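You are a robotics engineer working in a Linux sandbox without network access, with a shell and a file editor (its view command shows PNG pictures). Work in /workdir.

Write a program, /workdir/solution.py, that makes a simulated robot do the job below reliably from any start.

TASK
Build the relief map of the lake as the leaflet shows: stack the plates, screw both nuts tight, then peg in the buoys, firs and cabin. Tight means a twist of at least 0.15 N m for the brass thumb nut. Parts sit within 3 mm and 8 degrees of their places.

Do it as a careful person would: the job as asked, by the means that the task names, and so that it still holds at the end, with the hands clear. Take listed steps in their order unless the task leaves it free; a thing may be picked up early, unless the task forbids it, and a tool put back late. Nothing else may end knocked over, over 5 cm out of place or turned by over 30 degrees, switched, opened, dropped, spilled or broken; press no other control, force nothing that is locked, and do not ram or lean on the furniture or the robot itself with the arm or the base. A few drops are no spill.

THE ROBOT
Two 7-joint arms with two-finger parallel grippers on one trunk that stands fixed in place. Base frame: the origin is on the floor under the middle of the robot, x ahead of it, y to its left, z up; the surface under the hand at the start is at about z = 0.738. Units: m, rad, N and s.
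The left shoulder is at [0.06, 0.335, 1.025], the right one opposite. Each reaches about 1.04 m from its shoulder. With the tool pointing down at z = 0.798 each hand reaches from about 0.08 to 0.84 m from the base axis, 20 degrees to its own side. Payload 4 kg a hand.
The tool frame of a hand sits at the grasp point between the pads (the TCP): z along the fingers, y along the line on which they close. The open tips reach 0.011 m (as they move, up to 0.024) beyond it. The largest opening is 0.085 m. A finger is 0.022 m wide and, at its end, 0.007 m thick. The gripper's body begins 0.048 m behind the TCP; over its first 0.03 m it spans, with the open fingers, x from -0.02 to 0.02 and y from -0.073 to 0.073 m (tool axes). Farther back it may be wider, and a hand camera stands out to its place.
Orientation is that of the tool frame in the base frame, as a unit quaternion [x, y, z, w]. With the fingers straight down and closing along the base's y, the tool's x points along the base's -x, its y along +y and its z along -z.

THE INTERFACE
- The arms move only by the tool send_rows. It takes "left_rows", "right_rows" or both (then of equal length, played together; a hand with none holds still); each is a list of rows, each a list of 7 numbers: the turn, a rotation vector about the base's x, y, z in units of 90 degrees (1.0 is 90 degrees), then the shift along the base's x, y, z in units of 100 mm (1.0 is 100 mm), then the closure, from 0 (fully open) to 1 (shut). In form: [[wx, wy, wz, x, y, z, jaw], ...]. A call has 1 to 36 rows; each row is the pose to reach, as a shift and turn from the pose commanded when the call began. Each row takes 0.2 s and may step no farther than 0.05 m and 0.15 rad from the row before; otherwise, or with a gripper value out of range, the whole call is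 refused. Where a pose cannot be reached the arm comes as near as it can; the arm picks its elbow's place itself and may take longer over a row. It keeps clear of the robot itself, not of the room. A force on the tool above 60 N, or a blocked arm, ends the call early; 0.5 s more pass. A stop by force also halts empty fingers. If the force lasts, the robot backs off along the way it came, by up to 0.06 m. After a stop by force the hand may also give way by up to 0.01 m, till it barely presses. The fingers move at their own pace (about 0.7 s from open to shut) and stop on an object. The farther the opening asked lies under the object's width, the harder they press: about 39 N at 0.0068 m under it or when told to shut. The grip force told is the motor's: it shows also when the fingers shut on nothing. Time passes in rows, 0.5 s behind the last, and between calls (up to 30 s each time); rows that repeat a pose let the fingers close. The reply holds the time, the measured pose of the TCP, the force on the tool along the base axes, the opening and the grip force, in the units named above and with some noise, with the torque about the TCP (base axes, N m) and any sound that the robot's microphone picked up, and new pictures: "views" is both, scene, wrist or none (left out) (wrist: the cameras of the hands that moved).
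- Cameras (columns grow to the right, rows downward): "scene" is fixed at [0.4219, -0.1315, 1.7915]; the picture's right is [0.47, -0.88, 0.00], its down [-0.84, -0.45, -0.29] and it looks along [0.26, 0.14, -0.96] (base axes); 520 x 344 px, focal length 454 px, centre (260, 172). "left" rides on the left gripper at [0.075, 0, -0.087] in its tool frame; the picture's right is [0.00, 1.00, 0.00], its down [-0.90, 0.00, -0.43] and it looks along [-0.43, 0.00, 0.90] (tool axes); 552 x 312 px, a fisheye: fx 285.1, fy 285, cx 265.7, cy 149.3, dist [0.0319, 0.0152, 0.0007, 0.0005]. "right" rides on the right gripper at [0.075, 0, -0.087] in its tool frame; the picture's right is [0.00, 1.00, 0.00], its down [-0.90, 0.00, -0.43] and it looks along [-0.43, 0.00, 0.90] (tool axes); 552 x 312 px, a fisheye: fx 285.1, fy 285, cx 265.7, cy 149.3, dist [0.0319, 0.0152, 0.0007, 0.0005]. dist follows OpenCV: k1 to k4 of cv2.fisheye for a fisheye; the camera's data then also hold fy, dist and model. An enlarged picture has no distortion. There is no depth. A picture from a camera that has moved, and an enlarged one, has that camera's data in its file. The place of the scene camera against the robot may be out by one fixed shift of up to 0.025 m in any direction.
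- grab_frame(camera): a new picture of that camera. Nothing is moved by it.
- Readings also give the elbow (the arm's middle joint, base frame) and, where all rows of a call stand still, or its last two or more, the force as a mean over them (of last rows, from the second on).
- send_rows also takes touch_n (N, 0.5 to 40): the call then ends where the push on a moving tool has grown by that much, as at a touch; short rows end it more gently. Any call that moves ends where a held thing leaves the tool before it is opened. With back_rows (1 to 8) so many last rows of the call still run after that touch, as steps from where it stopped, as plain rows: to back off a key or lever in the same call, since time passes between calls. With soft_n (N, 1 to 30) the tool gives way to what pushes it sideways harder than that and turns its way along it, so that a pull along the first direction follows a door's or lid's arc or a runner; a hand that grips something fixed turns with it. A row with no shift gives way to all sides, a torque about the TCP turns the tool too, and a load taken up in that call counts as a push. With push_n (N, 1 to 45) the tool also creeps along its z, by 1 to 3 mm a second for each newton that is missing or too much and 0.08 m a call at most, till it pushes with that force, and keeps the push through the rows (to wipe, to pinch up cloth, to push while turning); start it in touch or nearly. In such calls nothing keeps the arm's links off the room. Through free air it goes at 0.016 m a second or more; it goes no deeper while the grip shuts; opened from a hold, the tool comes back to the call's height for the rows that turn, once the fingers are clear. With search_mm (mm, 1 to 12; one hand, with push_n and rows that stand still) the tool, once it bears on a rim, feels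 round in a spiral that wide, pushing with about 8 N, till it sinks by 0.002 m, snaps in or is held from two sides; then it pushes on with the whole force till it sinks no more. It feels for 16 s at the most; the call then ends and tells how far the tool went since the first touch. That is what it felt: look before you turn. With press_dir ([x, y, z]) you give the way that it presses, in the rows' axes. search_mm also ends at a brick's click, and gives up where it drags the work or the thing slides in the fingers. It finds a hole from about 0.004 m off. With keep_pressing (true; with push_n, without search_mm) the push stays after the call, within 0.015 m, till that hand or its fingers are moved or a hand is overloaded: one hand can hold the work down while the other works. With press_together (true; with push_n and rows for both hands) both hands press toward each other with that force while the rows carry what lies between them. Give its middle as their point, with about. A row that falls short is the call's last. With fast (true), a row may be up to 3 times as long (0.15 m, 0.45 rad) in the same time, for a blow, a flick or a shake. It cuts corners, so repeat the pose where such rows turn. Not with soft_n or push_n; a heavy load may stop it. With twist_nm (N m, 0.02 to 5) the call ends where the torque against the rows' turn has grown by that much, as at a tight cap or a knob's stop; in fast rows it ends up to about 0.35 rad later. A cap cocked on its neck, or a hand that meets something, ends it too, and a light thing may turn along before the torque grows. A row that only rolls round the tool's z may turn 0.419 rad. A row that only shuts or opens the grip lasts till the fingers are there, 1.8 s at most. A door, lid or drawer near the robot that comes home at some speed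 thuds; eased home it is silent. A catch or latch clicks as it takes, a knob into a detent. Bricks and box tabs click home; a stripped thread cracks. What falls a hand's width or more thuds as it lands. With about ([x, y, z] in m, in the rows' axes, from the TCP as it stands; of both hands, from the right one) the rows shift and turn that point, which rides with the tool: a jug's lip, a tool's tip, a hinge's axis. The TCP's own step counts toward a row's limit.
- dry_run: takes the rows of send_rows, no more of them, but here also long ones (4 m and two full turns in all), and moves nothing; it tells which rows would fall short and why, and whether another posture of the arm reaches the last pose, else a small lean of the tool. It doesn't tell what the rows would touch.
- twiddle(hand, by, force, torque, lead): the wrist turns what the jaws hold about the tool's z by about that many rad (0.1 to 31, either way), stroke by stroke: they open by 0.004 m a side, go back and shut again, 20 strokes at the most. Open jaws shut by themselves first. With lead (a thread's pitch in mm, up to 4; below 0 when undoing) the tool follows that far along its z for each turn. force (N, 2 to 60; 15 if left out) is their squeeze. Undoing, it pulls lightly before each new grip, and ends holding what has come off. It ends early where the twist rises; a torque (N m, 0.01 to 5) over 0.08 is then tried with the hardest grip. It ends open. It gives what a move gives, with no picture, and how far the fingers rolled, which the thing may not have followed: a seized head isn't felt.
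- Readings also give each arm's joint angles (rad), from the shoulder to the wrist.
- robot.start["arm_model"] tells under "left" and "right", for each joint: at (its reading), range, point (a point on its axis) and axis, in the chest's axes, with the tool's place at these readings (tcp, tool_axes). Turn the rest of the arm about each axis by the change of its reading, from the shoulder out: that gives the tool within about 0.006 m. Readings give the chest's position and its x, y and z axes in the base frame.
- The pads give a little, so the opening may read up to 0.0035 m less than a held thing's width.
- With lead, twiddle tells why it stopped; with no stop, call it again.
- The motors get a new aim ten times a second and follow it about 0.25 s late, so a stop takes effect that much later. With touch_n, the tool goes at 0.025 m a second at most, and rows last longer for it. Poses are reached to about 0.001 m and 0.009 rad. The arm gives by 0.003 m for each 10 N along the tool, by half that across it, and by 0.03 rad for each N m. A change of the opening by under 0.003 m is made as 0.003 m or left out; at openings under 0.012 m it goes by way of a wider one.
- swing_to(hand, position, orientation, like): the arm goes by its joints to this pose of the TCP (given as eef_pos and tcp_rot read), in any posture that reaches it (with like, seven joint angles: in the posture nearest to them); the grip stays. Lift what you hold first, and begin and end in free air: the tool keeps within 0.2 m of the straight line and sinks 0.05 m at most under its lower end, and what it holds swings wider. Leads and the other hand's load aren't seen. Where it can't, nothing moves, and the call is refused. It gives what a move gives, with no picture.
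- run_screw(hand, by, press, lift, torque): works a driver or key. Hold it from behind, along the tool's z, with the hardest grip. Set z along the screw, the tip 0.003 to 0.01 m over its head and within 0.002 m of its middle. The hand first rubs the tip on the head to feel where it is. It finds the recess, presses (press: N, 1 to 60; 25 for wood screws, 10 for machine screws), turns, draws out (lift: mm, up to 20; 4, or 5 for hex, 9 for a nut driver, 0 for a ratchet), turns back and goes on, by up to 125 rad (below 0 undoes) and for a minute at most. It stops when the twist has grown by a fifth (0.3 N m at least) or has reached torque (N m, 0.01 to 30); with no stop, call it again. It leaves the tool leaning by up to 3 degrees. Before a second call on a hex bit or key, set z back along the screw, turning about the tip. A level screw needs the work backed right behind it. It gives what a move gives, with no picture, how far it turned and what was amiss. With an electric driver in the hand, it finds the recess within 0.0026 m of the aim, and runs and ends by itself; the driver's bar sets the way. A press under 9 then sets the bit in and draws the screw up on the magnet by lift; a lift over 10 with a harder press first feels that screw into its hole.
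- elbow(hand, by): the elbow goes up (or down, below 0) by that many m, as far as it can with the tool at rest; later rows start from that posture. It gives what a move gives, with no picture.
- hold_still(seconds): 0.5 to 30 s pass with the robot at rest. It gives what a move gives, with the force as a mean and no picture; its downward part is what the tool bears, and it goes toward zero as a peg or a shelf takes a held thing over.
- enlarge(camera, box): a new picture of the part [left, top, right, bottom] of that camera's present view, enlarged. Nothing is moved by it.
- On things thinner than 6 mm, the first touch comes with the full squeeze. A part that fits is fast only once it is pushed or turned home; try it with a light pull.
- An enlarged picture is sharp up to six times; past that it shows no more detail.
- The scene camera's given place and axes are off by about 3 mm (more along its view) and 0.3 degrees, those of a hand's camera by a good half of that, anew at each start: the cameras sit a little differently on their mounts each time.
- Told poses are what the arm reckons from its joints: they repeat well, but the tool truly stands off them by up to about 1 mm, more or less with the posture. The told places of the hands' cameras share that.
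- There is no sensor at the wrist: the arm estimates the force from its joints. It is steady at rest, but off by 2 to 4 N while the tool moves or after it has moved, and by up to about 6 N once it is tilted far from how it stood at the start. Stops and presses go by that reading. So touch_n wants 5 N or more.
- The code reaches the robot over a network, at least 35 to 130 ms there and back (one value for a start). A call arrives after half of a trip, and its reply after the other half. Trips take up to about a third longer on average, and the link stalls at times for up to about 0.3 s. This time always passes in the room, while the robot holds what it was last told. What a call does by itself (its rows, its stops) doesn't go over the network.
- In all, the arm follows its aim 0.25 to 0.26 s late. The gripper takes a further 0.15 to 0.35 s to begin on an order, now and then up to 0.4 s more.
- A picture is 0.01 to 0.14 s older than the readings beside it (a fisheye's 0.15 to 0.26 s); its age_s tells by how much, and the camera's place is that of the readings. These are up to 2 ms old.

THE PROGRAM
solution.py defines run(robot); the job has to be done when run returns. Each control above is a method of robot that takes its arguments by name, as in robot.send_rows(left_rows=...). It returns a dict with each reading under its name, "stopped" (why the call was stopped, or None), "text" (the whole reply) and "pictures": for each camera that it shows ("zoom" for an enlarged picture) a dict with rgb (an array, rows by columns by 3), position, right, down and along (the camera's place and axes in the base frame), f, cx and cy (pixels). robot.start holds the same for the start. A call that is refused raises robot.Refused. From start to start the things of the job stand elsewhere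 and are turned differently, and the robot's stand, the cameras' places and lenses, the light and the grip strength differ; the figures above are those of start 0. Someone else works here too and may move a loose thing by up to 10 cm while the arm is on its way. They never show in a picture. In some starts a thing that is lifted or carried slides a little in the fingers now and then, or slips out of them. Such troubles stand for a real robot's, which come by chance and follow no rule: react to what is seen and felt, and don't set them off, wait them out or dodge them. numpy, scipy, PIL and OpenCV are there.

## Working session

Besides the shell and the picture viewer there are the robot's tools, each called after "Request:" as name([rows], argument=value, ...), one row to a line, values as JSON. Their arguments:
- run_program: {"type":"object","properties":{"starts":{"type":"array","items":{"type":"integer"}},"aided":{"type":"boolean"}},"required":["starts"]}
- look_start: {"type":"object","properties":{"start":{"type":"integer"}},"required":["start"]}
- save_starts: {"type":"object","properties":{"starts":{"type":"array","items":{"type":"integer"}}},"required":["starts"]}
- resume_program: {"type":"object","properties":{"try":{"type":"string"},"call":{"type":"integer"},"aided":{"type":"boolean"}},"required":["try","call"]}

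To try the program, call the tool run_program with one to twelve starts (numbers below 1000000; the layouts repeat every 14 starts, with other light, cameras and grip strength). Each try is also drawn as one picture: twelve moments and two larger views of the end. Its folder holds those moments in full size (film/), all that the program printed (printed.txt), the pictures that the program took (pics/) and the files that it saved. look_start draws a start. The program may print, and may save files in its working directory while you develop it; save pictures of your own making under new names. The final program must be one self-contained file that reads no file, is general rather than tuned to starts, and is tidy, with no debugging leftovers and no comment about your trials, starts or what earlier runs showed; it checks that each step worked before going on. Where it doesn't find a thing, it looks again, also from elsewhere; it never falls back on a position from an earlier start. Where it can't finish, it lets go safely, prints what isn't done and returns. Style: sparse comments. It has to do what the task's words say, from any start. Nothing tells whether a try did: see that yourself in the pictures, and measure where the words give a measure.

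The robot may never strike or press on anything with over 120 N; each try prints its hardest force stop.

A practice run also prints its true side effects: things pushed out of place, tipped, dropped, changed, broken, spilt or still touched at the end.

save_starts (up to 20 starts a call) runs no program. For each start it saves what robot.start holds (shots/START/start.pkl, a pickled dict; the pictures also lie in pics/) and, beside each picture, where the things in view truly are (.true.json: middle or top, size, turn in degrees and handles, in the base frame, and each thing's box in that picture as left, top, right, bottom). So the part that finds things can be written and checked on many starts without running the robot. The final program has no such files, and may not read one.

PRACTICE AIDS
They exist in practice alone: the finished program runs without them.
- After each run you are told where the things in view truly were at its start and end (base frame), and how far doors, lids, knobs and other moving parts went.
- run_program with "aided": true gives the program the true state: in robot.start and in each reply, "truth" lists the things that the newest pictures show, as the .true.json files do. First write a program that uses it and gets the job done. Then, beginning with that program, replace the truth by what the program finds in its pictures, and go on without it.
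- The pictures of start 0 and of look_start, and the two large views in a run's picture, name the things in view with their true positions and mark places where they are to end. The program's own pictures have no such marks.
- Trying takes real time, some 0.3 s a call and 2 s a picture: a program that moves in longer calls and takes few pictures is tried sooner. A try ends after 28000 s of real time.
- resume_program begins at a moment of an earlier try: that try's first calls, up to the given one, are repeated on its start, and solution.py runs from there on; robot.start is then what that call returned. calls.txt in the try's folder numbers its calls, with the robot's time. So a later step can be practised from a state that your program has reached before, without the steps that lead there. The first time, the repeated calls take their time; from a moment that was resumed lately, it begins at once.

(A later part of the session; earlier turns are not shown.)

```bash
cd /workdir && ls && wc -l src/* && free -m
```

```text
build.py
exp
n.sh
pics
runs
shots
solution.py
src
start0
tmp
  107 src/a_head.py
  153 src/b_kit.py
  230 src/c_vision.py
  357 src/d_world.py
  190 src/e_arm.py
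  281 src/f_plan.py
  454 src/g_job.py
 1772 total
               total        used        free      shared  buff/cache   available
Mem:            3984         314        3693          13         195        3669
Swap:              0           0           0
```

```bash
cd /workdir && cat src/a_head.py src/b_kit.py
```

```text
"""Builds the lake relief map: plates, thumb nuts, buoys, firs and cabin."""
import copy
import itertools
from collections import Counter
from dataclasses import dataclass
from functools import cache, cached_property

import cv2
import numpy as np
from numpy.linalg import inv as inverse
from scipy.ndimage import gaussian_filter1d, maximum_filter1d, uniform_filter1d
from scipy.spatial.distance import cdist
from scipy.spatial.transform import Rotation

MM = 0.001
DEG = np.pi / 180
UP = np.array([0.0, 0.0, 1.0])


class Trouble(Exception):
    """A step did not go as planned."""


# Poses are 4x4 matrices.

def pose(p=(0, 0, 0), R=np.eye(3)):
    T = np.eye(4)
    T[:3, :3], T[:3, 3] = R, p
    return T


def rot(x=0.0, y=0.0, z=0.0):
    return cv2.Rodrigues(np.array([x, y, z], float))[0]


def rotvec(R):
    return Rotation.from_matrix(R).as_rotvec()


def apply(T, points):
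    return np.asarray(points, float) @ T[:3, :3].T + T[:3, 3]


def apply_each(poses, points):
    return points @ poses[:, :3, :3].transpose(0, 2, 1) + poses[:, None, :3, 3]


def shifted(T, by):
    return pose(T[:3, 3] + by, T[:3, :3])


def turned(T, R, about):
    return pose(about + R @ (T[:3, 3] - about), R @ T[:3, :3])


def apart(A, B):
    return np.linalg.norm(A[:3, 3] - B[:3, 3]), np.linalg.norm(rotvec(A[:3, :3] @ B[:3, :3].T))


def close_to(A, B, distance, angle):
    shift, turn = apart(A, B)
    return shift < distance and turn < angle


def between(A, B, share):
    turn = rotvec(B[:3, :3] @ A[:3, :3].T)
    return pose(A[:3, 3] + share * (B[:3, 3] - A[:3, 3]), rot(*turn * share) @ A[:3, :3])


def yaw_of(T):
    return np.arctan2(T[1, 0], T[0, 0])


def tilt_of(T):
    return np.arccos(np.clip(T[2, 2], -1, 1))


def levelled(T):
    return pose(T[:3, 3], rot(z=yaw_of(T)))


def wrap(angle):
    return (angle + np.pi) % (2 * np.pi) - np.pi


def tool_axes(heading, lean=0.0):
    """Fingers down, camera on the side of heading; lean swings the fingers that way."""
    return rot(z=heading) @ rot(y=-lean) @ np.diag([1.0, -1.0, -1.0])


def circle(count):
    angle = np.arange(count) * 2 * np.pi / count
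    return np.c_[np.cos(angle), np.sin(angle)]


def rectangle(half_x, half_y):
    return np.array([[1, 1], [-1, 1], [-1, -1], [1, -1]]) * [half_x, half_y]


def box(x, y, z):
    return np.array(list(itertools.product(x, y, z)), float)


def at_height(points, z):
    return np.c_[points, np.full(len(points), z)]


class Shape:
    """What shows of a part, given in mm: convex solids, and flat outlines with their colour inside or outside."""

    def __init__(self, solids=(), lines=(), mirrors_below=-1):
        self.mirrors_below = mirrors_below * MM
        self.solids = [(points * MM, colours) for points, colours in solids]
        self.lines = [(points * MM, colours, sign) for points, colours, sign in lines]
        self.points = np.vstack([item[0] for item in self.solids + self.lines])
        self.centre = (self.points.min(0) + self.points.max(0)) / 2
        self.radius = np.linalg.norm(self.points - self.centre, axis=1).max()


def lathe(*profile):
    return np.vstack([at_height(circle(24) * radius, z) for radius, z in profile])


# The kit, in mm, with x along a board's length and z up from a part's foot.
PLATES = ("purple", "blue", "teal", "green")
BUOYS = ("white", "red", "yellow")
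PEGS = BUOYS + ("fir",)
DARK = ("brown", "grey", "walnut")
SHORE_RADII = {
    "purple": [21.2, 20.9, 19.9, 18.6, 17.6, 16.6, 15.8, 15.2, 14.7, 14.3, 14.1, 13.9, 13.9, 14.0, 14.4, 14.9,
               15.7, 16.5, 17.7, 19.0, 20.1, 20.8, 20.9, 20.2, 19.3, 18.5, 18.2, 17.7, 17.2, 16.7, 16.0, 15.6,
               15.2, 15.0, 14.9, 14.9, 15.0, 15.2, 15.4, 15.7, 16.1, 16.4, 16.8, 17.2, 17.7, 18.5, 19.5, 20.6],
    "blue": [37.2, 37.6, 36.2, 33.9, 31.7, 30.0, 28.8, 27.8, 27.1, 26.6, 26.3, 26.2, 26.5, 26.9, 27.8, 29.0,
             30.9, 33.3, 36.3, 39.9, 43.4, 45.7, 45.5, 42.9, 39.8, 37.9, 36.8, 35.2, 33.2, 31.2, 29.5, 28.2,
             27.1, 26.4, 25.9, 25.6, 25.6, 25.6, 25.8, 26.1, 26.5, 27.0, 27.5, 28.1, 28.9, 30.2, 32.2, 34.9],
    "teal": [54.3, 55.1, 52.9, 49.5, 46.1, 43.6, 41.7, 40.4, 39.5, 38.9, 38.5, 38.4, 38.8, 39.6, 40.9, 42.8,
             45.7, 49.5, 54.4, 60.1, 65.9, 69.8, 69.3, 64.6, 59.2, 56.4, 54.9, 52.5, 49.6, 46.8, 44.2, 42.3,
             40.7, 39.6, 38.8, 38.4, 38.3, 38.3, 38.6, 38.9, 39.3, 39.8, 40.4, 41.0, 41.9, 43.7, 46.7, 50.8],
    "green": [69.7, 71.9, 70.6, 67.1, 63.5, 60.4, 58.3, 56.9, 56.1, 55.6, 55.5, 55.7, 56.3, 57.5, 59.4, 62.2,
              66.2, 71.5, 78.1, 85.4, 91.6, 94.4, 91.6, 84.3, 77.7, 74.6, 72.5, 69.7, 66.1, 62.6, 59.5, 57.1,
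              55.2, 53.9, 52.9, 52.3, 52.0, 51.9, 52.1, 52.3, 52.5, 52.9, 53.1, 53.5, 54.6, 56.5, 60.1, 65.0],
}
LAKE = np.array([10, -6])
SHORES = {name: circle(48) * np.array(radii)[:, None] + LAKE for name, radii in SHORE_RADII.items()}
POSTS = [(-85, -55), (85, 55)]
# The leaflet's places: part, plate, hole.
PLACES = [
    ("white", "purple", (-15.4, 8.8)),
    ("red", "blue", (-38.45, -6.0)),
    ("yellow", "blue", (54.55, -6.0)),
    ("white", "teal", (54.0, -26.5)),
    ("red", "teal", (33.55, 34.6)),
    ("yellow", "teal", (-35.95, 40.0)),
    ("fir", "green", (53, 60)),
    ("fir", "green", (-88, 57)),
    ("fir", "green", (-90, -24)),
    ("cabin", "green", (82, -55)),
]
RACK_SLOT = (-42, 21)
RACK_HOLES = [(x, y) for x in (-84, -42, 0, 42, 84) for y in (-21, 21) if (x, y) != RACK_SLOT]
HALF_SIZE = {**{name: (100, 70) for name in PLATES}, "base": (100, 70), "rack": (104, 41)}
THICKNESS = {**{name: 8 * MM for name in PLATES}, "base": 12 * MM, "rack": 14 * MM}
POST_TOP = 52 * MM
PIN = 6.5 * MM
NUT = 21 * MM
TIGHT = 0.16
COUNTS = {"white": 2, "red": 2, "yellow": 2, "fir": 3, "cabin": 1, "nut": 2}


def plate_shape(name):
    lines = [(rectangle(100, 70), 1), (SHORES[name], -1)] + [(circle(24) * 3.62 + post, -1) for post in POSTS]
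    for part, plate, place in PLACES:
        if plate == name:
            edge = rectangle(5.4, 3.4) if part == "cabin" else circle(24) * (5.25 if part in BUOYS else 2.83)
            lines.append((edge + place, -1))
    return Shape(lines=[(at_height(points, 8), (name,), sign) for points, sign in lines])


def buoy_shape(name):
    colours = ("white", "grey") if name == "white" else (name,)
    return Shape([(lathe((5.97, 6.5), (5.97, 20.5), (3, 26.5)), colours),
                  (lathe((3, 26.5), (3.97, 31.5), (2, 34.5)), colours)])


def plate_bulk(name):
    rays = circle(48)
    edge = LAKE + rays * np.min((np.array([100, 70]) - np.sign(rays) * LAKE) / (abs(rays) + 1e-9), 1, keepdims=True)
    for corner in rectangle(100, 70):
        edge[np.argmin(np.linalg.norm(edge - corner, axis=1))] = corner
    wedges = [np.r_[SHORES[name][[i - 1, i]], edge[[i - 1, i]]] for i in range(48)]
    return [np.r_[at_height(wedge, 0), at_height(wedge, 8)] * MM for wedge in wedges]


SHAPES = {
    **{name: plate_shape(name) for name in PLATES},
    **{name: buoy_shape(name) for name in BUOYS},
    "fir": Shape([(lathe((7.96, 6.5), (7.96, 15.5), (6, 18.5)), ("fir",)),
                  (lathe((7, 18.5), (4, 26.5)), ("fir",)), (lathe((5, 26.5), (0.3, 38.5)), ("fir",))]),
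    "cabin": Shape([(np.r_[box((-11.9, 11.9), (-8.8, 8.8), [20.5]), box((-11.9, 11.9), [0], [27])], ("red",)),
                    (box((-11, 11), (-8, 8), (6.5, 20.5)), DARK)]),
    "nut": Shape([(lathe((10.7, 2), (10.7, 10), (10.45, 14)), ("brass", "knurl"))], mirrors_below=9),
    "base": Shape([(box((-99.9, 99.9), (-69.9, 69.9), (0.3, 11.7)), DARK)],
                  [(at_height(rectangle(30, 24) + LAKE, 12), ("patch", "purple"), 1)]),
    "posts": Shape([(lathe((2.9, 45), (2.9, 50.7), (1.9, 51.7)) + [*post, 0], ("brass", "knurl")) for post in POSTS]),
    "rack": Shape(lines=[(at_height(circle(24) * 3 + hole, 14), ("wood",), -1) for hole in RACK_HOLES]
                  + [(at_height(rectangle(5.65, 3.65) + RACK_SLOT, 14), ("wood",), -1)]),
    "leaflet": Shape(lines=[(np.array([[-210, 0, 0], [210, 0, 0], [210, 148, 257], [-210, 148, 257]]),
                             ("white", "grey"), 1)]),
}
# The room that a thing takes, as convex solids.
BULK = {
    **{name: plate_bulk(name) for name in PLATES},
    **{name: [points for points, _ in SHAPES[name].solids] + [lathe((1.7, 0), (2.5, 0.8), (2.5, 6.5)) * MM]
       for name in PEGS},
    "cabin": [points for points, _ in SHAPES["cabin"].solids] + [box((-5, 5), (-3, 3), (0, 6.5)) * MM],
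    "nut": [SHAPES["nut"].points, lathe((7, 0), (7, 2)) * MM],
    "base": [box((-100, 100), (-70, 70), (0, 12)) * MM] + [(lathe((3, 12), (3, 52)) + [*post, 0]) * MM for post in POSTS],
    "rack": [box((-104, 104), (-41, 41), (0, 14)) * MM],
    "leaflet": [box((-212, 212), (z * 0.577, 290), (z, z + 10)) * MM for z in range(0, 260, 10)],
}
# How a part can come to rest: turns about its x and y, in degrees.
RESTS = {**{name: [(0, 0), (0, 90)] for name in BUOYS}, "fir": [(0, 0), (0, 90), (0, 105)],
         "cabin": [(0, 0), (86, 0), (0, 86), (144, 0)], "nut": [(0, 0), (0, 90)]}
# Where a part may be gripped: between which heights, and its widths by its turn in the hand.
GRIP_BANDS = {**{name: (6.5, 20.5, {0: 12}) for name in BUOYS}, "fir": (6.5, 15.5, {0: 16}),
              "cabin": (6.5, 20.5, {0: 16, 90: 22}), "nut": (2, 14, {0: 21})}


# The hand, in the tool frame.
FULL_OPENING = 85.3 * MM


def tip_depth(opening):
    return (24.4 - 57.15 + np.sqrt(57.15 ** 2 - (opening / MM / 2 - 5.5) ** 2)) * MM


def pads(opening):
    gap, tip = opening / MM / 2, tip_depth(opening) / MM
    corner = circle(24)[:7] * 5 + [6, tip - 5]
    profile = np.r_[corner, corner * [-1, 1], [[11, tip - 38], [-11, tip - 38]]]
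    return [np.array([[x, side * y, z] for x, z in profile for y in (gap, gap + 6.5)]) for side in (1, -1)]


def finger_boxes(opening):
    gap, tip = opening / MM / 2, tip_depth(opening) / MM
    return [(x, (side * (gap + inner), side * (gap + outer)), (tip - back, tip - front))
            for x, inner, outer, back, front in (((-11, 11), 0, 7, 38, 0), ((-7.5, 7.5), 7, 13.5, 45, 6.5),
                                                 ((-14, 14), 0, 34, 60, 41)) for side in (1, -1)]


BODY_BOXES = [
    ((-20, 20), (-72, 72), (-85, -40)),
    ((-55, 38), (-38, 38), (-120, -81)),
    ((62, 96), (-15, 15), (-115, -83)),
    ((-38, 81), (-47, 47), (-162, -140)),
    ((-45, 45), (-45, 45), (-260, -162)),
    ((-50, 50), (-70, 70), (-360, -260)),
]
```

```bash
cd /workdir && cat src/f_plan.py
```

```text
SLACK = 8 * MM
RELEASE = 5 * MM


@dataclass
class Grip:
    """A thing's pose in the tool frame, and its width between the fingers."""
    hold: np.ndarray
    width: float
    cost: float = 0.0
    thing: Thing = None


@dataclass(eq=False)
class Target:
    """Poses, in a board's frame, any of which will do; entry is the height there at which the thing meets its seat."""
    board: Thing
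    poses: np.ndarray
    costs: np.ndarray = 0.0
    entry: float = None
    turning: bool = False

    def in_world(self):
        return self.board.pose @ self.poses if self.board else self.poses

    def holds(self, part):
        seat = self.in_world()[0]
        askew = abs(wrap(2 * (yaw_of(part.pose) - yaw_of(seat)))) / 2 if part.kind == "cabin" else 0
        return apart(part.pose, seat)[0] < 2.2 * MM and max(tilt_of(part.pose), askew) < 7 * DEG


@dataclass
class Plan:
    cost: float
    arm: Arm
    grip: Grip
    source: np.ndarray
    target: Target
    choice: int


def twins(kind, T):
    """The poses in which a thing looks the same as at T."""
    step = 360 if kind in PLATES else 180 if kind == "cabin" else 15
    if step == 15 and tilt_of(T) > 3 * DEG:
        T = T @ pose(R=rot(z=np.arctan2(T[2, 1], T[2, 0])))
    return np.array([T @ pose(R=rot(z=degrees * DEG)) for degrees in range(0, 360, step)])


def lean_cost(degrees):
    return (degrees / 45) ** 2


def part_grips(kind):
    low, high, widths = GRIP_BANDS[kind]
    for (spin, width), angle in itertools.product(widths.items(), range(-180, 180, 5)):
        R = tool_axes(0, angle * DEG).T @ rot(z=spin * DEG)
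        tip = tip_depth(width * MM) / MM
        for x, inset in itertools.product((-8, -4, 0, 4, 8), range(-3, 7)):
            foot = np.array([x, 0, tip - inset]) - R[:, 2] * (low + high) / 2
            band = foot + np.outer(np.linspace(low, high, 60), R[:, 2])
            contact = (high - low) * np.mean((abs(band[:, 0]) < 10.5) & (band[:, 2] < tip))
            if contact > 3.8:
                yield Grip(pose(foot * MM, R), width * MM, (6 / contact) ** 2 + (x / 16) ** 2)


def plate_grips(name):
    """One finger in the lake and the other on the outer edge."""
    for quarter in range(4):
        side = rot(z=quarter * 90 * DEG)
        shore = SHORES[name] @ side[:2, :2]
        half = HALF_SIZE[name][1 - quarter % 2]
        near = shore[np.roll(shore, -1, 0)[:, 0] > shore[:, 0]]
        near = near[np.argsort(near[:, 0])]
        for along in np.arange(near[0, 0] + 13, near[-1, 0] - 11, 2):
            rims = half + np.interp([along - 11, along + 11], *near.T)
            width, slope = rims.max(), np.ptp(rims) / 22
            if width > 72 or slope > 0.13:
                continue
            tip = tip_depth(width * MM) / MM
            pad = box(np.linspace(-11, 11, 23), [0], tip - np.arange(20))
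            for heading, lean, lift in itertools.product((0, 180), range(-20, 25, 5), (1, 2)):
                R = tool_axes(heading * DEG, lean * DEG)
                points = pad @ R.T
                height = lift - points[:, 2].min()
                sunk = points[points[:, 2] + height < 8, 0]
                tool = pose(np.array([along - (sunk.min() + sunk.max()) / 2, width / 2 - half, height]) * MM, R)
                cost = 12 * slope + (along / 45) ** 2 + 4 * (quarter % 2) + (lean / 12) ** 4 + 0.5 * (lift - 1)
                yield Grip(inverse(pose(R=side) @ tool), width * MM, cost)


@cache
def grips_of(kind):
    grips = list(plate_grips(kind) if kind in PLATES else part_grips(kind))
    return grips, np.array([inverse(grip.hold) for grip in grips])


def undersides(boxes, spacing):
    """Points on those faces of the hand's boxes that can look down."""
    points = []
    for sides in boxes:
        x, y, z = (np.linspace(*ends, int(np.ptp(ends) / spacing) + 2) for ends in sides)
        points += [box(x, y, z[-1:]), box(sides[0], y, z[:-1])]
    return np.vstack(points) * MM


@cache
def hand_points(millimetres):
    fingers = finger_boxes(millimetres * MM)
    return undersides(fingers[:4], 3.6), np.r_[undersides(fingers[4:] + BODY_BOXES[:4], 13), undersides(BODY_BOXES[4:], 30)]


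class Access:
    """What it costs an arm to hold a thing at a target, grip by grip; crowding is added on demand."""

    def __init__(self, planner, arm, target):
        self.planner, self.poses = planner, target.in_world()
        self.grips, self.tools = grips_of(planner.thing.kind)
        self.maps = planner.round_source if target is planner.here else planner.round_goal
        self.gap = RELEASE if target.board else SLACK
        self.costs = planner.effort(arm, self.tools, self.poses) + target.costs
        if target.turning:
            self.costs = maximum_filter1d(self.costs, 7, axis=1, mode="wrap")
        self.bounds, self.choices = self.costs.min(1, initial=np.inf), {}

    def settle(self, index):
        if index not in self.choices:
            width = self.grips[index].width
            self.bounds[index], self.choices[index] = self.planner.cheapest(
                self.maps, self.poses @ self.tools[index], self.costs[index], [width, width + self.gap])
        return self.bounds[index]


class Planner:
    """Chooses grips and ways for one thing among all the others."""

    def __init__(self, world, arms, thing=None, ignored=()):
        self.world, self.arms, self.thing = world, arms, thing
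        self.heights = world.heights(without=[thing, *ignored])
        self.here = thing and Target(None, twins(thing.kind, thing.pose))
        self.access = cache(lambda arm, target: Access(self, arm, target))

    @staticmethod
    def padded(heights):
        return [cv2.dilate(heights, kernel) + above * MM for kernel, above in
                ((np.ones((3, 3), np.uint8), 0.5), (disc(3), 0.9), (disc(5), 0.9), (disc(9), 5))]

    @cached_property
    def round_goal(self):
        return self.padded(self.heights)

    @cached_property
    def round_source(self):
        """Next to the thing, the height at which it was seen counts for more than that of its support."""
        heights = self.heights.copy()
        foot = np.vstack(self.thing.bulk)[:, 2].min()
        heights[abs(heights - foot) < 2.5 * MM] = foot
        if self.thing.kind in PLATES:
            for solid in self.thing.bulk:
                self.world.grid.cover(heights, solid)
        return self.padded(heights)

    def crowding(self, maps, tools, openings):
        """A cost for how near each tool pose comes to other things; infinite where it touches."""
        hands = [hand_points(round(opening / MM)) for opening in openings]
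        fingers, body = apply_each(tools, np.vstack([hand[0] for hand in hands])), apply_each(tools, hands[-1][1])
        hits = [(self.world.grid.read(image, points) > points[..., 2]).any(1)
                for image, points in zip(maps, (fingers, fingers, fingers, body))]
        return np.where(hits[0] | hits[3], np.inf, 0.8 * hits[1] + 0.3 * hits[2])

    @staticmethod
    def effort(arm, tools_on_thing, poses):
        """The cost of reaching the thing, for each grip and each of its poses."""
        upward = np.einsum("pi,gij->gpj", poses[:, 2, :3], tools_on_thing[:, :3, :3])
        lean = np.arctan2(upward[..., 0], -upward[..., 2]) / DEG
        grip, place = np.nonzero((abs(upward[..., 1]) < 0.25) & (lean > -51) & (lean < 62))
        costs = np.full(lean.shape, np.inf)
        if len(grip):
            costs[grip, place] = arm.strain(poses[place] @ tools_on_thing[grip]) + 0.5 * lean_cost(lean[grip, place] - 5)
        return costs

    def cheapest(self, maps, tools, costs, openings):
        """The least of the costs once crowding is added, and its index."""
        best = (np.inf, None)
        order = np.argsort(costs)[:np.isfinite(costs).sum()]
        for begin in range(0, len(order), 12):
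            batch = order[begin:begin + 12]
            if costs[batch[0]] >= best[0]:
                break
            totals = costs[batch] + self.crowding(maps, tools[batch], openings)
            if totals.min() < best[0]:
                best = (totals.min(), batch[np.argmin(totals)])
        return best

    def transfer(self, targets, start=None, limit=np.inf):
        """The best way to bring the thing to one of the targets in one go, or None."""
        grips, tools = grips_of(self.thing.kind)
        best = None
        for target, arm in itertools.product(targets, self.arms):
            taking, placing = self.access(arm, start or self.here), self.access(arm, target)
            bounds = taking.bounds + placing.bounds + [grip.cost for grip in grips]
            for index in np.argsort(bounds):
                if bounds[index] >= limit:
                    break
                first, second = (placing, taking) if start else (taking, placing)
                cost = grips[index].cost + first.settle(index)
                if cost + second.bounds[index] < limit and cost + second.settle(index) < limit:
                    limit = cost + second.bounds[index]
                    best = Plan(limit, arm, grips[index], taking.poses[taking.choices[index]] @ tools[index],
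                                target, placing.choices[index])
        return best

    def blockers(self, plan, parts):
        """The parts that the hand would come too near."""
        tools = np.array([plan.source, plan.target.in_world()[plan.choice] @ inverse(plan.grip.hold)])
        hand = apply_each(tools, np.vstack(hand_points(round((plan.grip.width + SLACK) / MM)))).reshape(-1, 3)
        return [part for part in parts if cdist(np.vstack(part.bulk), hand).min() < 8 * MM]

    def placing(self, arm, target):
        """Which of the target's poses suits the thing as it is held, or None."""
        tool, goals, width = inverse(arm.load.hold), target.in_world(), arm.load.width
        costs = self.effort(arm, tool[None], goals)[0] + target.costs
        return self.cheapest(self.round_goal, goals @ tool, costs, [width, width + RELEASE])[1]

    def free_poses(self, turns):
        """Poses in which the thing, turned in one of these ways, would lie on the bare table with room round it."""
        world, kind = self.world, self.thing.kind
        room = cv2.distanceTransform(world.tabletop & (self.heights < world.table + MM), cv2.DIST_L2, 3) * MM
        points = box(np.linspace(-0.1, 0.1, 15), np.linspace(-0.07, 0.07, 11), [0]) if kind in PLATES else SHAPES[kind].points
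        poses = np.array([shifted(T, (x, y, 0)) for T in [resting(kind, R, np.zeros(2), world.table) for R in turns]
                          for x in np.arange(0.33, 0.8, 0.03) for y in np.arange(-0.39, 0.4, 0.03)])
        return poses[world.grid.read(room, apply_each(poses, points)).min(1) > (0.015 if kind in PLATES else 0.03)]

    def refuge(self, arm):
        """A tool pose near by that sets the load down on the table, however it is held."""
        load = arm.load
        turns = [rot(z=degrees * DEG) @ (arm.aim @ load.hold)[:3, :3] for degrees in range(0, 360, 15)]
        tools = self.free_poses(turns) @ inverse(load.hold)
        for _ in range(8 if len(tools) else 0):
            costs = arm.strain(tools) + 3 * np.linalg.norm(tools[:, :2, 3] - (0.5, 0), axis=1)
            _, best = self.cheapest(self.round_goal, tools, costs, [load.width + RELEASE])
            if best is not None:
                return tools[best]
            tools[:, 2, 3] += 3 * MM
        raise Trouble("there is no room to set the load down")

    def stroke(self, arm, tool, axis, back=True):
        """Poses of a clockwise turn about an upright axis, through the tool pose, as long as arm and room allow."""
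        ends = []
        for way in (1 if back else 0, -1):
            angles = way * np.arange(0, 85, 5) * DEG
            poses = np.array([turned(tool, rot(z=angle), axis) for angle in angles[1:]])
            poses[:, 2, 3] += 2 * MM
            free = np.isfinite(arm.strain(poses) + self.crowding(self.round_goal, poses, [NUT + SLACK]))
            ends.append(angles[np.cumprod(free).sum()])
        return [turned(tool, rot(z=ends[0] - share * np.ptp(ends)), axis) for share in [0, *eased(np.ptp(ends) / 0.12)]]

    def detour(self, targets, stations, limit):
        """The first leg of the best way by one of the stations, or None."""
        best, found = None, 0
        for station in stations:
            first = self.transfer([station], limit=limit - 0.3)
            second = first and self.transfer(targets, station, limit - first.cost)
            if second:
                first.cost += second.cost
                best, limit = first, first.cost
            found += best is not None
            if found > 40:
                break
        return best

    def safe_height(self, arm, path):
        """The height of the tool at which hand and load clear everything along a path."""
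        heights = cv2.dilate(np.maximum(self.heights, self.world.table + 0.047), np.ones((31, 31), np.uint8))
        points = [*hand_points(round(arm.opening / MM)), *hand_points(round((1 - arm.jaw) * FULL_OPENING / MM))]
        if arm.load:
            bulk = [apply(arm.load.hold, solid) for solid in BULK[arm.load.thing.kind]]
            points += bulk + [solid.mean(0) for solid in bulk]
        path = np.array(path)
        points = apply_each(path, np.vstack(points))
        return min((self.world.grid.read(heights, points) - points[..., 2] + path[:, 2:3, 3]).max() + 0.015, 1.15)
```

```bash
cd /workdir && cat src/g_job.py
```

```text
def words(kind):
    return kind + (" plate" if kind in PLATES else " buoy" if kind in BUOYS else "")


def hole_target(board, kind, holes):
    """A part in one of these holes, or near enough to drop the rest of the way."""
    top = THICKNESS[board.kind]
    options = [(T, short * 0.25) for hole in holes for short in (0, 2.5)
               for T in twins(kind, pose((hole[0] * MM, hole[1] * MM, top - PIN + short * MM)))]
    return Target(board, *map(np.array, zip(*options)), entry=top)


class Job:
    def __init__(self, robot):
        readings = dict(robot.start)
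        self.robot = robot
        self.arms = [Arm(robot, side, readings) for side in ("left", "right")]
        self.world = World(table=0.738)
        self.calibrated, self.tight = set(), set()
        self.setbacks = Counter()
        self.random = np.random.default_rng(0)

    def planner(self, thing=None, ignored=()):
        return Planner(self.world, self.arms, thing, ignored)

    # Moving and looking

    def rise(self, arm, path):
        safe = self.planner(arm.load and arm.load.thing).safe_height(arm, [arm.aim] + path)
        if arm.aim[2, 3] < safe - 5 * MM:
            arm.move(arm.drawn_in(shifted(arm.aim, (safe - arm.aim[2, 3]) * UP)), 0.02)
        return safe

    def travel(self, arm, goal, above=0.0):
        """Rises, and crosses over to stand at least so far above the goal."""
        safe = self.rise(arm, arm.route(goal))
        goal = arm.drawn_in(shifted(goal, max(safe - goal[2, 3], above) * UP))
        try:
            arm.glide(arm.route(goal))
        except Trouble:
            if arm.readings["stopped"]:
                raise
        if not close_to(arm.pose, goal, 3 * MM, 1.5 * DEG) or abs(arm.joints[::2]).max() > 2.9:
            arm.swing(shifted(goal, 0.04 * UP))
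            arm.move(goal)

    def park(self, arm):
        rest = pose((0.3, 0.42 * arm.sign, 1.03), tool_axes(0))
        if not close_to(arm.aim, rest, 0.01, 3 * DEG):
            self.travel(arm, rest)

    def engage(self, arm):
        for other in self.arms:
            if other is not arm:
                self.park(other)

    def sweep(self, arm, side):
        """Pictures of one half of the table."""
        pictures = []
        arm.set_opening(FULL_OPENING, wait=False)
        for ahead, lean in ((0.56, 10), (0.75, 20), (0.37, 10)):
            station = pose((ahead, side * arm.sign, 1.07), tool_axes(0, lean * DEG))
            if arm in self.calibrated:
                self.travel(arm, station)
            else:
                arm.swing(station)
                arm.move(station)
                arm.calibrate()
                self.calibrated.add(arm)
            pictures += [arm.picture(-0.8, 0.06, -0.3), arm.picture(-0.06, 0.8, -0.3)]
        views = [arm.view(picture) for picture in pictures]
        self.park(arm)
        return views

    def survey(self):
        """Finds everything, from further viewpoints if need be; gives what stays unseen."""
        views = []
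        for side in (0.3, 0.16, 0.5):
            for arm in sorted(self.arms, key=lambda arm: arm.sign * arm.pose[1, 3]):
                views += self.sweep(arm, side)
            lost = self.world.update(views)
            if not lost:
                break
        return lost

    def look_twice(self, arm, tool, point, radius):
        """Views from either side, above a tool pose."""
        views = []
        for side in (0.03, -0.03):
            self.travel(arm, shifted(tool, side * tool[:3, 1] * [1, 1, 0]), 0.05)
            views.append(arm.look(point, radius))
        return views

    def inspect(self, arm, tool, thing):
        self.engage(arm)
        arm.set_opening(FULL_OPENING, wait=False)
        if thing.kind in PLATES:
            self.world.refine_board(thing, self.look_twice(arm, tool, thing.centre, 0.13))
        else:
            self.world.refine_part(thing, self.look_twice(arm, tool, thing.centre, 0.05))
        above = np.vstack(thing.bulk)[:, 2].min() - self.world.table
        if abs(above) < 3.5 * MM:
            self.world.table += above / 2

    # Choosing

    def rack_holes(self, thing):
        rack = self.world.boards.get("rack")
        if rack is None or thing.kind not in PEGS:
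            return []
        heights = cv2.dilate(self.world.heights(without=[thing]), disc(15))
        return [hole for hole in RACK_HOLES
                if self.world.grid.read(heights, apply(rack.pose, np.r_[hole, 0] * MM)) < rack.pose[2, 3] + 0.018]

    def table_poses(self, thing, rest, count):
        turns = [rot(z=degrees * DEG) @ rest for degrees in range(0, 360, 15)]
        return self.random.permutation(self.planner(thing).free_poses(turns))[:count]

    def parkings(self, part):
        """Anywhere that a part stands upright and out of the way; a peg stands safest in the rack."""
        holes = self.rack_holes(part)
        table = Target(None, self.table_poses(part, np.eye(3), 400), 2.0 * bool(holes))
        return [hole_target(self.world.boards["rack"], part.kind, holes), table] if holes else [table]

    def stations(self, thing):
        """Places where a thing can be put down, the way up that it is, to be gripped anew."""
        holes = self.rack_holes(thing) if thing.upright else []
        poses = self.table_poses(thing, np.eye(3) if thing.upright else thing.pose[:3, :3], 200)
        return ([hole_target(self.world.boards["rack"], thing.kind, [hole]) for hole in holes]
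                + [Target(None, twins(thing.kind, T), 2.0 * bool(holes)) for T in poses])

    def plan(self, thing, targets, ignored=()):
        planner = self.planner(thing, ignored)
        plan = planner.transfer(targets)
        if plan is None or plan.cost > 3.5:
            return planner.detour(targets, self.stations(thing), plan.cost - 0.3 if plan else np.inf) or plan
        return plan

    def make_room(self, thing, targets, waiting):
        """Gives a plan, after clearing away the parts that would spoil it."""
        plan = self.plan(thing, targets)
        if plan is None or plan.cost > 3:
            others = [part for part in self.world.loose if part not in (thing, *waiting)]
            ideal = self.plan(thing, targets, others)
            if ideal and (plan is None or (ideal.cost < plan.cost - 1.2 and not self.failures % 2)):
                for part in self.planner(thing).blockers(ideal, others):
                    self.clear_away(part, (thing, *waiting))
                plan = self.plan(thing, targets)
        if plan is None:
            raise Trouble(f"there is no way to grip the {words(thing.kind)}")
        return plan

    # Taking and putting

    def take(self, thing, plan):
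        arm, grip, tool = plan.arm, plan.grip, plan.source
        self.engage(arm)
        arm.set_opening(grip.width + SLACK, wait=False)
        self.travel(arm, tool, 0.04)
        arm.move(tool, 0.005, touch_n=12)
        view = arm.look(thing.centre, SHAPES[thing.kind].radius + 0.012)
        seen, quality = self.fit_near_hand(thing.kind, thing.pose, view, 0.05 * DEG)
        if quality < 0.4 or not close_to(seen, thing.pose, 3 * MM, 6 * DEG):
            raise Trouble(f"the {words(thing.kind)} has moved")
        if thing.kind not in PLATES:
            sideways = tool[:3, 1] * ((apply(seen, SHAPES[thing.kind].centre) - tool[:3, 3]) @ tool[:3, 1])
            if np.linalg.norm(sideways) > 0.5 * MM:
                arm.move(shifted(tool, sideways))
        hold = inverse(arm.pose) @ seen @ inverse(thing.pose) @ tool @ grip.hold
        arm.set_opening(0)
        if abs(arm.opening - grip.width) > 4.5 * MM:
            raise Trouble(f"the fingers missed the {words(thing.kind)}")
        if thing.kind not in PLATES:
            hold[1, 3] = 0
        arm.load = Grip(hold, arm.opening, thing=thing)

    @staticmethod
    def fit_near_hand(kind, guess, view, swivel):
        """One view tells little about a small part's distance, so that is kept."""
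        if kind in PLATES:
            return fit(SHAPES[kind], guess, [view], 5 * MM, [3 * MM] * 3 + [3 * DEG] * 3)
        ray, across = apply(guess, SHAPES[kind].centre) - view.eye, view.tool[:3, 1]
        ray /= np.linalg.norm(ray)
        return fit(SHAPES[kind], guess, [view], 3 * MM, [2 * MM, MM, 0.05 * MM, 0.3 * DEG, swivel, 0.3 * DEG],
                   np.c_[np.cross(across, ray), across, ray])

    def check_hold(self, arm):
        """Sees how the load sits in the fingers; tells whether it has stayed as it was."""
        load, thing = arm.load, arm.load.thing
        thing.pose = arm.pose @ load.hold
        view = arm.look(thing.centre, SHAPES[thing.kind].radius + 0.012).behind(self.world.rings(thing.kind))
        thing.pose, quality = self.fit_near_hand(thing.kind, view.tool @ load.hold, view,
                                                 (0.1 if thing.kind == "nut" else 2) * DEG)
        if quality < 0.4 or arm.opening < load.width - 4 * MM:
            raise Trouble(f"the {words(thing.kind)} has slipped")
        before, load.hold = load.hold, inverse(view.tool) @ thing.pose
        return close_to(before, load.hold, 1.5 * MM, (1.5 if thing.kind in PLATES else 4) * DEG)

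    def fetch(self, thing, targets, waiting=()):
        """Takes a thing up so that it can go to one of the targets, by way of other places if need be."""
        for _ in range(4):
            plan = self.make_room(thing, targets, waiting)
            self.inspect(plan.arm, plan.source, thing)
            plan = self.planner(thing).transfer([plan.target], limit=plan.cost + 1.5)
            if plan is None:
                continue
            self.take(thing, plan)
            if plan.target in targets:
                return plan
            self.put(plan)
        raise Trouble(f"no good grip on the {words(thing.kind)}")

    def bring(self, plan):
        """Carries the load over its place and takes a close look at both."""
        arm, target, load = plan.arm, plan.target, plan.arm.load
        goal = target.in_world()[plan.choice]
        tool = goal @ inverse(load.hold)
        views = self.look_twice(arm, tool, goal[:3, 3], 0.12) if target.board else self.travel(arm, tool)
        if not self.check_hold(arm):
            plan.choice = self.planner(load.thing).placing(arm, target)
            if plan.choice is None:
                raise Trouble(f"the {words(load.thing.kind)} has slid too far")
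        if target.board:
            self.world.refine_board(target.board, views, [apply(load.hold, solid) for solid in BULK[load.thing.kind]])

    def enter(self, plan, depth):
        """Lowers the load about so far into its seat, feeling round the place seen; gives the seated tool pose."""
        arm, target, load = plan.arm, plan.target, plan.arm.load
        goal = target.in_world()[plan.choice]
        rim = target.entry - target.poses[plan.choice, 2, 3]
        depth = min(depth, rim)
        for offset in ((0, 0), (0, 0), (1.5, 0), (-1.5, 0), (0, 1.2), (0, -1.2), (3, 0), (-3, 0)):
            tool = goal @ inverse(load.hold)
            tool = shifted(tool, rot(z=heading_of(tool))[:, :2] @ offset * MM)
            if arm.aim[2, 3] > tool[2, 3] + rim + 0.01:
                self.travel(arm, tool, rim + 0.015)
            arm.move(shifted(tool, (rim + 4 * MM) * UP), 0.005, touch_n=12)
            if not self.check_hold(arm):
                continue
            short = arm.press(shifted(tool, (rim - depth) * UP), 1.2 * MM, 10)
            if load.thing.kind in PLATES and 1.5 * MM < short < depth - 4 * MM:
                short = self.wiggle(arm, goal[:3, 3], short)
            if self.check_hold(arm) and short < (4 if target.turning else 1.5) * MM:
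                return tool
            arm.move(shifted(tool, (rim + 4 * MM) * UP))
            self.check_hold(arm)
        raise Trouble(f"the {words(load.thing.kind)} does not go in")

    @staticmethod
    def wiggle(arm, middle, short):
        """Eases a plate over the step where stud meets post; gives how much of the way is still left."""
        start = arm.aim
        for reach in (0.9 * MM, 1.3 * MM):
            arm.follow([shifted(turned(start, rot(z=6 * reach * np.sin(7 * phase)), middle),
                                np.r_[reach * np.sin(5 * phase) * np.array([np.cos(phase), np.sin(phase)]), -0.7 * MM])
                        for phase in np.linspace(0, np.pi, 36)], touch_n=14)
            left = arm.press(shifted(start, -short * UP), 1.2 * MM, 8)
            if left < 1.5 * MM:
                break
        return left

    def lay_down(self, arm, tool, doubt):
        self.travel(arm, tool)
        arm.move(shifted(tool, doubt * UP), 0.005, touch_n=12)
        arm.press(shifted(tool, -MM * UP), MM, 6)

    def release(self, arm):
        load = arm.load
        load.thing.pose = arm.pose @ load.hold
        arm.set_opening(load.width + RELEASE)
        arm.load = None
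        arm.move(shifted(arm.aim, 0.05 * UP), 0.012)

    def put(self, plan):
        arm, target, thing = plan.arm, plan.target, plan.arm.load.thing
        self.bring(plan)
        if target.board:
            tool = self.enter(plan, (12 if thing.kind in PLATES else 6) * MM)
            if thing.kind in PLATES:
                arm.press(tool, 3 * MM, 12)
        else:
            self.lay_down(arm, target.poses[plan.choice] @ inverse(arm.load.hold), 4 * MM)
        self.release(arm)
        if target.board:
            thing.pose = shifted(target.in_world()[plan.choice], (target.poses[0] - target.poses[plan.choice])[2, 3] * UP)

    # The steps

    def clear_away(self, part, waiting=()):
        self.put(self.fetch(part, self.parkings(part), waiting))

    def in_the_way(self, plate):
        """The loose parts that lie on a plate or the base, or stand by them."""
        grid = self.world.grid
        image = np.zeros(grid.shape, np.float32)
        for solid in plate.bulk + self.world.boards["base"].bulk:
            grid.cover(image, solid)
        under, near = cv2.erode(image, disc(2)), cv2.dilate(image, disc(5))
        return [part for part in self.world.loose if grid.read(near if part.upright else under, np.vstack(part.bulk)).any()]

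    def stack(self, name):
        world, base, plate = self.world, self.world.boards.get("base"), self.world.boards.get(name)
        if base is None or plate is None:
            raise Trouble(f"the base or the {words(name)} is not to be seen")
        for part in self.in_the_way(plate):
            self.clear_away(part)
        target = Target(base, inverse(base.pose) @ world.next_seat[None], entry=POST_TOP)
        plan = self.fetch(plate, [target])
        self.put(plan)
        self.inspect(plan.arm, shifted(plan.arm.aim, -0.05 * UP), plate)
        if not close_to(plate.pose, world.next_seat, 4 * MM, 2.5 * DEG):
            raise Trouble(f"the {words(plate.kind)} does not lie flat on the stack")
        world.add_to_stack(plate)

    def handiest(self, kind, target):
        def cost(part):
            plan = self.planner(part).transfer([target])
            return -1 if target.holds(part) else plan.cost if plan else 100 + self.random.random()

        parts = [part for part in self.world.loose if part.kind == kind]
        if not parts:
            raise Trouble(f"no {words(kind)} is to be seen")
        part = min(parts, key=cost)
        if not part.upright:
            self.clear_away(part)
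        return part

    def look_at_seat(self, arm, tool, part):
        """Measures the stack, and a part that should be on it; tells whether the part is there."""
        self.engage(arm)
        arm.set_opening(FULL_OPENING, wait=False)
        views = self.look_twice(arm, tool, part.centre, 0.07)
        self.world.refine_board(self.world.top, views)
        return self.world.refine_seated(part, views)

    def peg(self, place):
        kind, plate, hole = place
        target = hole_target(self.world.boards[plate], kind, [hole])
        part = self.handiest(kind, target)
        plan = self.fetch(part, [target])
        self.put(plan)
        if not self.look_at_seat(plan.arm, shifted(plan.arm.aim, -0.05 * UP), part) or not target.holds(part):
            raise Trouble(f"the {words(kind)} does not sit in its hole")
        self.world.fix(place, part)

    def start_nut(self, post, target):
        nut = self.handiest("nut", target)
        plan = self.fetch(nut, [target])
        arm = plan.arm
        self.bring(plan)
        tool = self.enter(plan, 4 * MM)
        axis = target.in_world()[0, :3, 3]
        arm.follow(self.planner(nut).stroke(arm, arm.aim, axis, back=False), twist_nm=0.3)
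        self.release(arm)
        if not self.look_at_seat(arm, tool, nut) or np.linalg.norm((nut.pose - target.in_world()[0])[:2, 3]) > 2 * MM:
            raise Trouble("the nut is not on its post")
        self.world.fix(post, nut)

    @staticmethod
    def regrip(arm, stroke):
        """Lets go of the nut and winds back to where the stroke begins."""
        arm.set_opening(NUT + SLACK)
        done = np.argmin([apart(T, arm.aim)[1] for T in stroke])
        arm.glide(stroke[done::-1])

    def is_tight(self, arm, stroke, axis):
        """Weighs the twist in short turns against the same turns made with open fingers."""
        twists = {NUT + SLACK: [], 0: []}
        for _ in range(5):
            for opening, readings in twists.items():
                self.regrip(arm, stroke)
                arm.set_opening(opening)
                for step in range(1, 7):
                    arm.follow([turned(stroke[0], rot(z=-0.05 * step), axis)])
                    readings.append(arm.twist)
            # The pads creep, so a weak grip has lost part of its twist when it is read.
            if np.mean(twists[0]) - np.mean(twists[NUT + SLACK]) < np.clip(0.005 * arm.squeeze, 0.1, TIGHT):
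                return False
        return True

    def screw(self, post):
        target = Target(self.world.boards["base"], twins("nut", pose(np.r_[post, 44] * MM)), entry=POST_TOP, turning=True)
        if post not in self.world.fitted:
            self.start_nut(post, target)
        nut = self.world.fitted[post]
        planner = self.planner(nut)
        plan = planner.transfer([target])
        if plan is None:
            raise Trouble("no way to turn the nut")
        arm, seat = plan.arm, target.in_world()[plan.choice]
        self.look_at_seat(arm, seat @ inverse(plan.grip.hold), nut)
        axis = np.r_[nut.pose[:2, 3], target.in_world()[0, 2, 3]]
        tool = pose(axis, seat[:3, :3]) @ inverse(plan.grip.hold)
        stroke = planner.stroke(arm, tool, axis)
        arm.set_opening(NUT + SLACK, wait=False)
        self.travel(arm, stroke[0], 0.04)
        arm.move(stroke[0], 0.005, touch_n=12)
        for _ in range(60):
            arm.set_opening(0)
            if abs(arm.opening - NUT) > 3 * MM:
                raise Trouble("the fingers missed the nut")
            tight = arm.follow(stroke, twist_nm=0.08 + 0.0035 * arm.squeeze) and self.is_tight(arm, stroke, axis)
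            self.regrip(arm, stroke)
            if tight:
                break
        arm.move(shifted(arm.aim, 0.03 * UP), 0.012)
        nut.pose[2, 3] = axis[2]
        if not (self.look_at_seat(arm, tool, nut) and target.holds(nut) and tight):
            raise Trouble("the nut is not tight")
        self.tight.add(post)

    # The whole job

    def steps_left(self):
        world = self.world
        return ([(f"stacking the {name} plate", self.stack, name) for name in PLATES if name not in world.stack]
                + [("tightening a nut", self.screw, post) for post in POSTS if post not in self.tight]
                + [(f"pegging a {words(place[0])} into the {place[1]} plate", self.peg, place)
                   for place in PLACES if place not in world.fitted])

    @property
    def failures(self):
        """How often the present step has gone wrong."""
        return self.setbacks[len(self.steps_left())]

    def recover(self):
        """Empties both hands and takes them clear."""
        for arm in self.arms:
            arm.aim = arm.pose
            if arm.load and arm.opening > arm.load.width - 4 * MM:
                self.lay_down(arm, self.planner(arm.load.thing).refuge(arm), 0.02)
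                self.release(arm)
            arm.load = None
            arm.set_opening(arm.opening + RELEASE)
            self.rise(arm, [])

    def run(self):
        while self.failures < 9:
            try:
                self.recover()
                self.survey()
                if not self.steps_left() or self.failures > 5:
                    return
                for _, step, what in self.steps_left():
                    step(what)
            except Trouble as trouble:
                print("Looking again, as", trouble)
                self.setbacks[len(self.steps_left())] += 1


def run(robot):
    job = Job(robot)
    job.run()
    print("Not done: " + ", ".join(text for text, _, _ in job.steps_left()) if job.steps_left() else "The map is built.")
```

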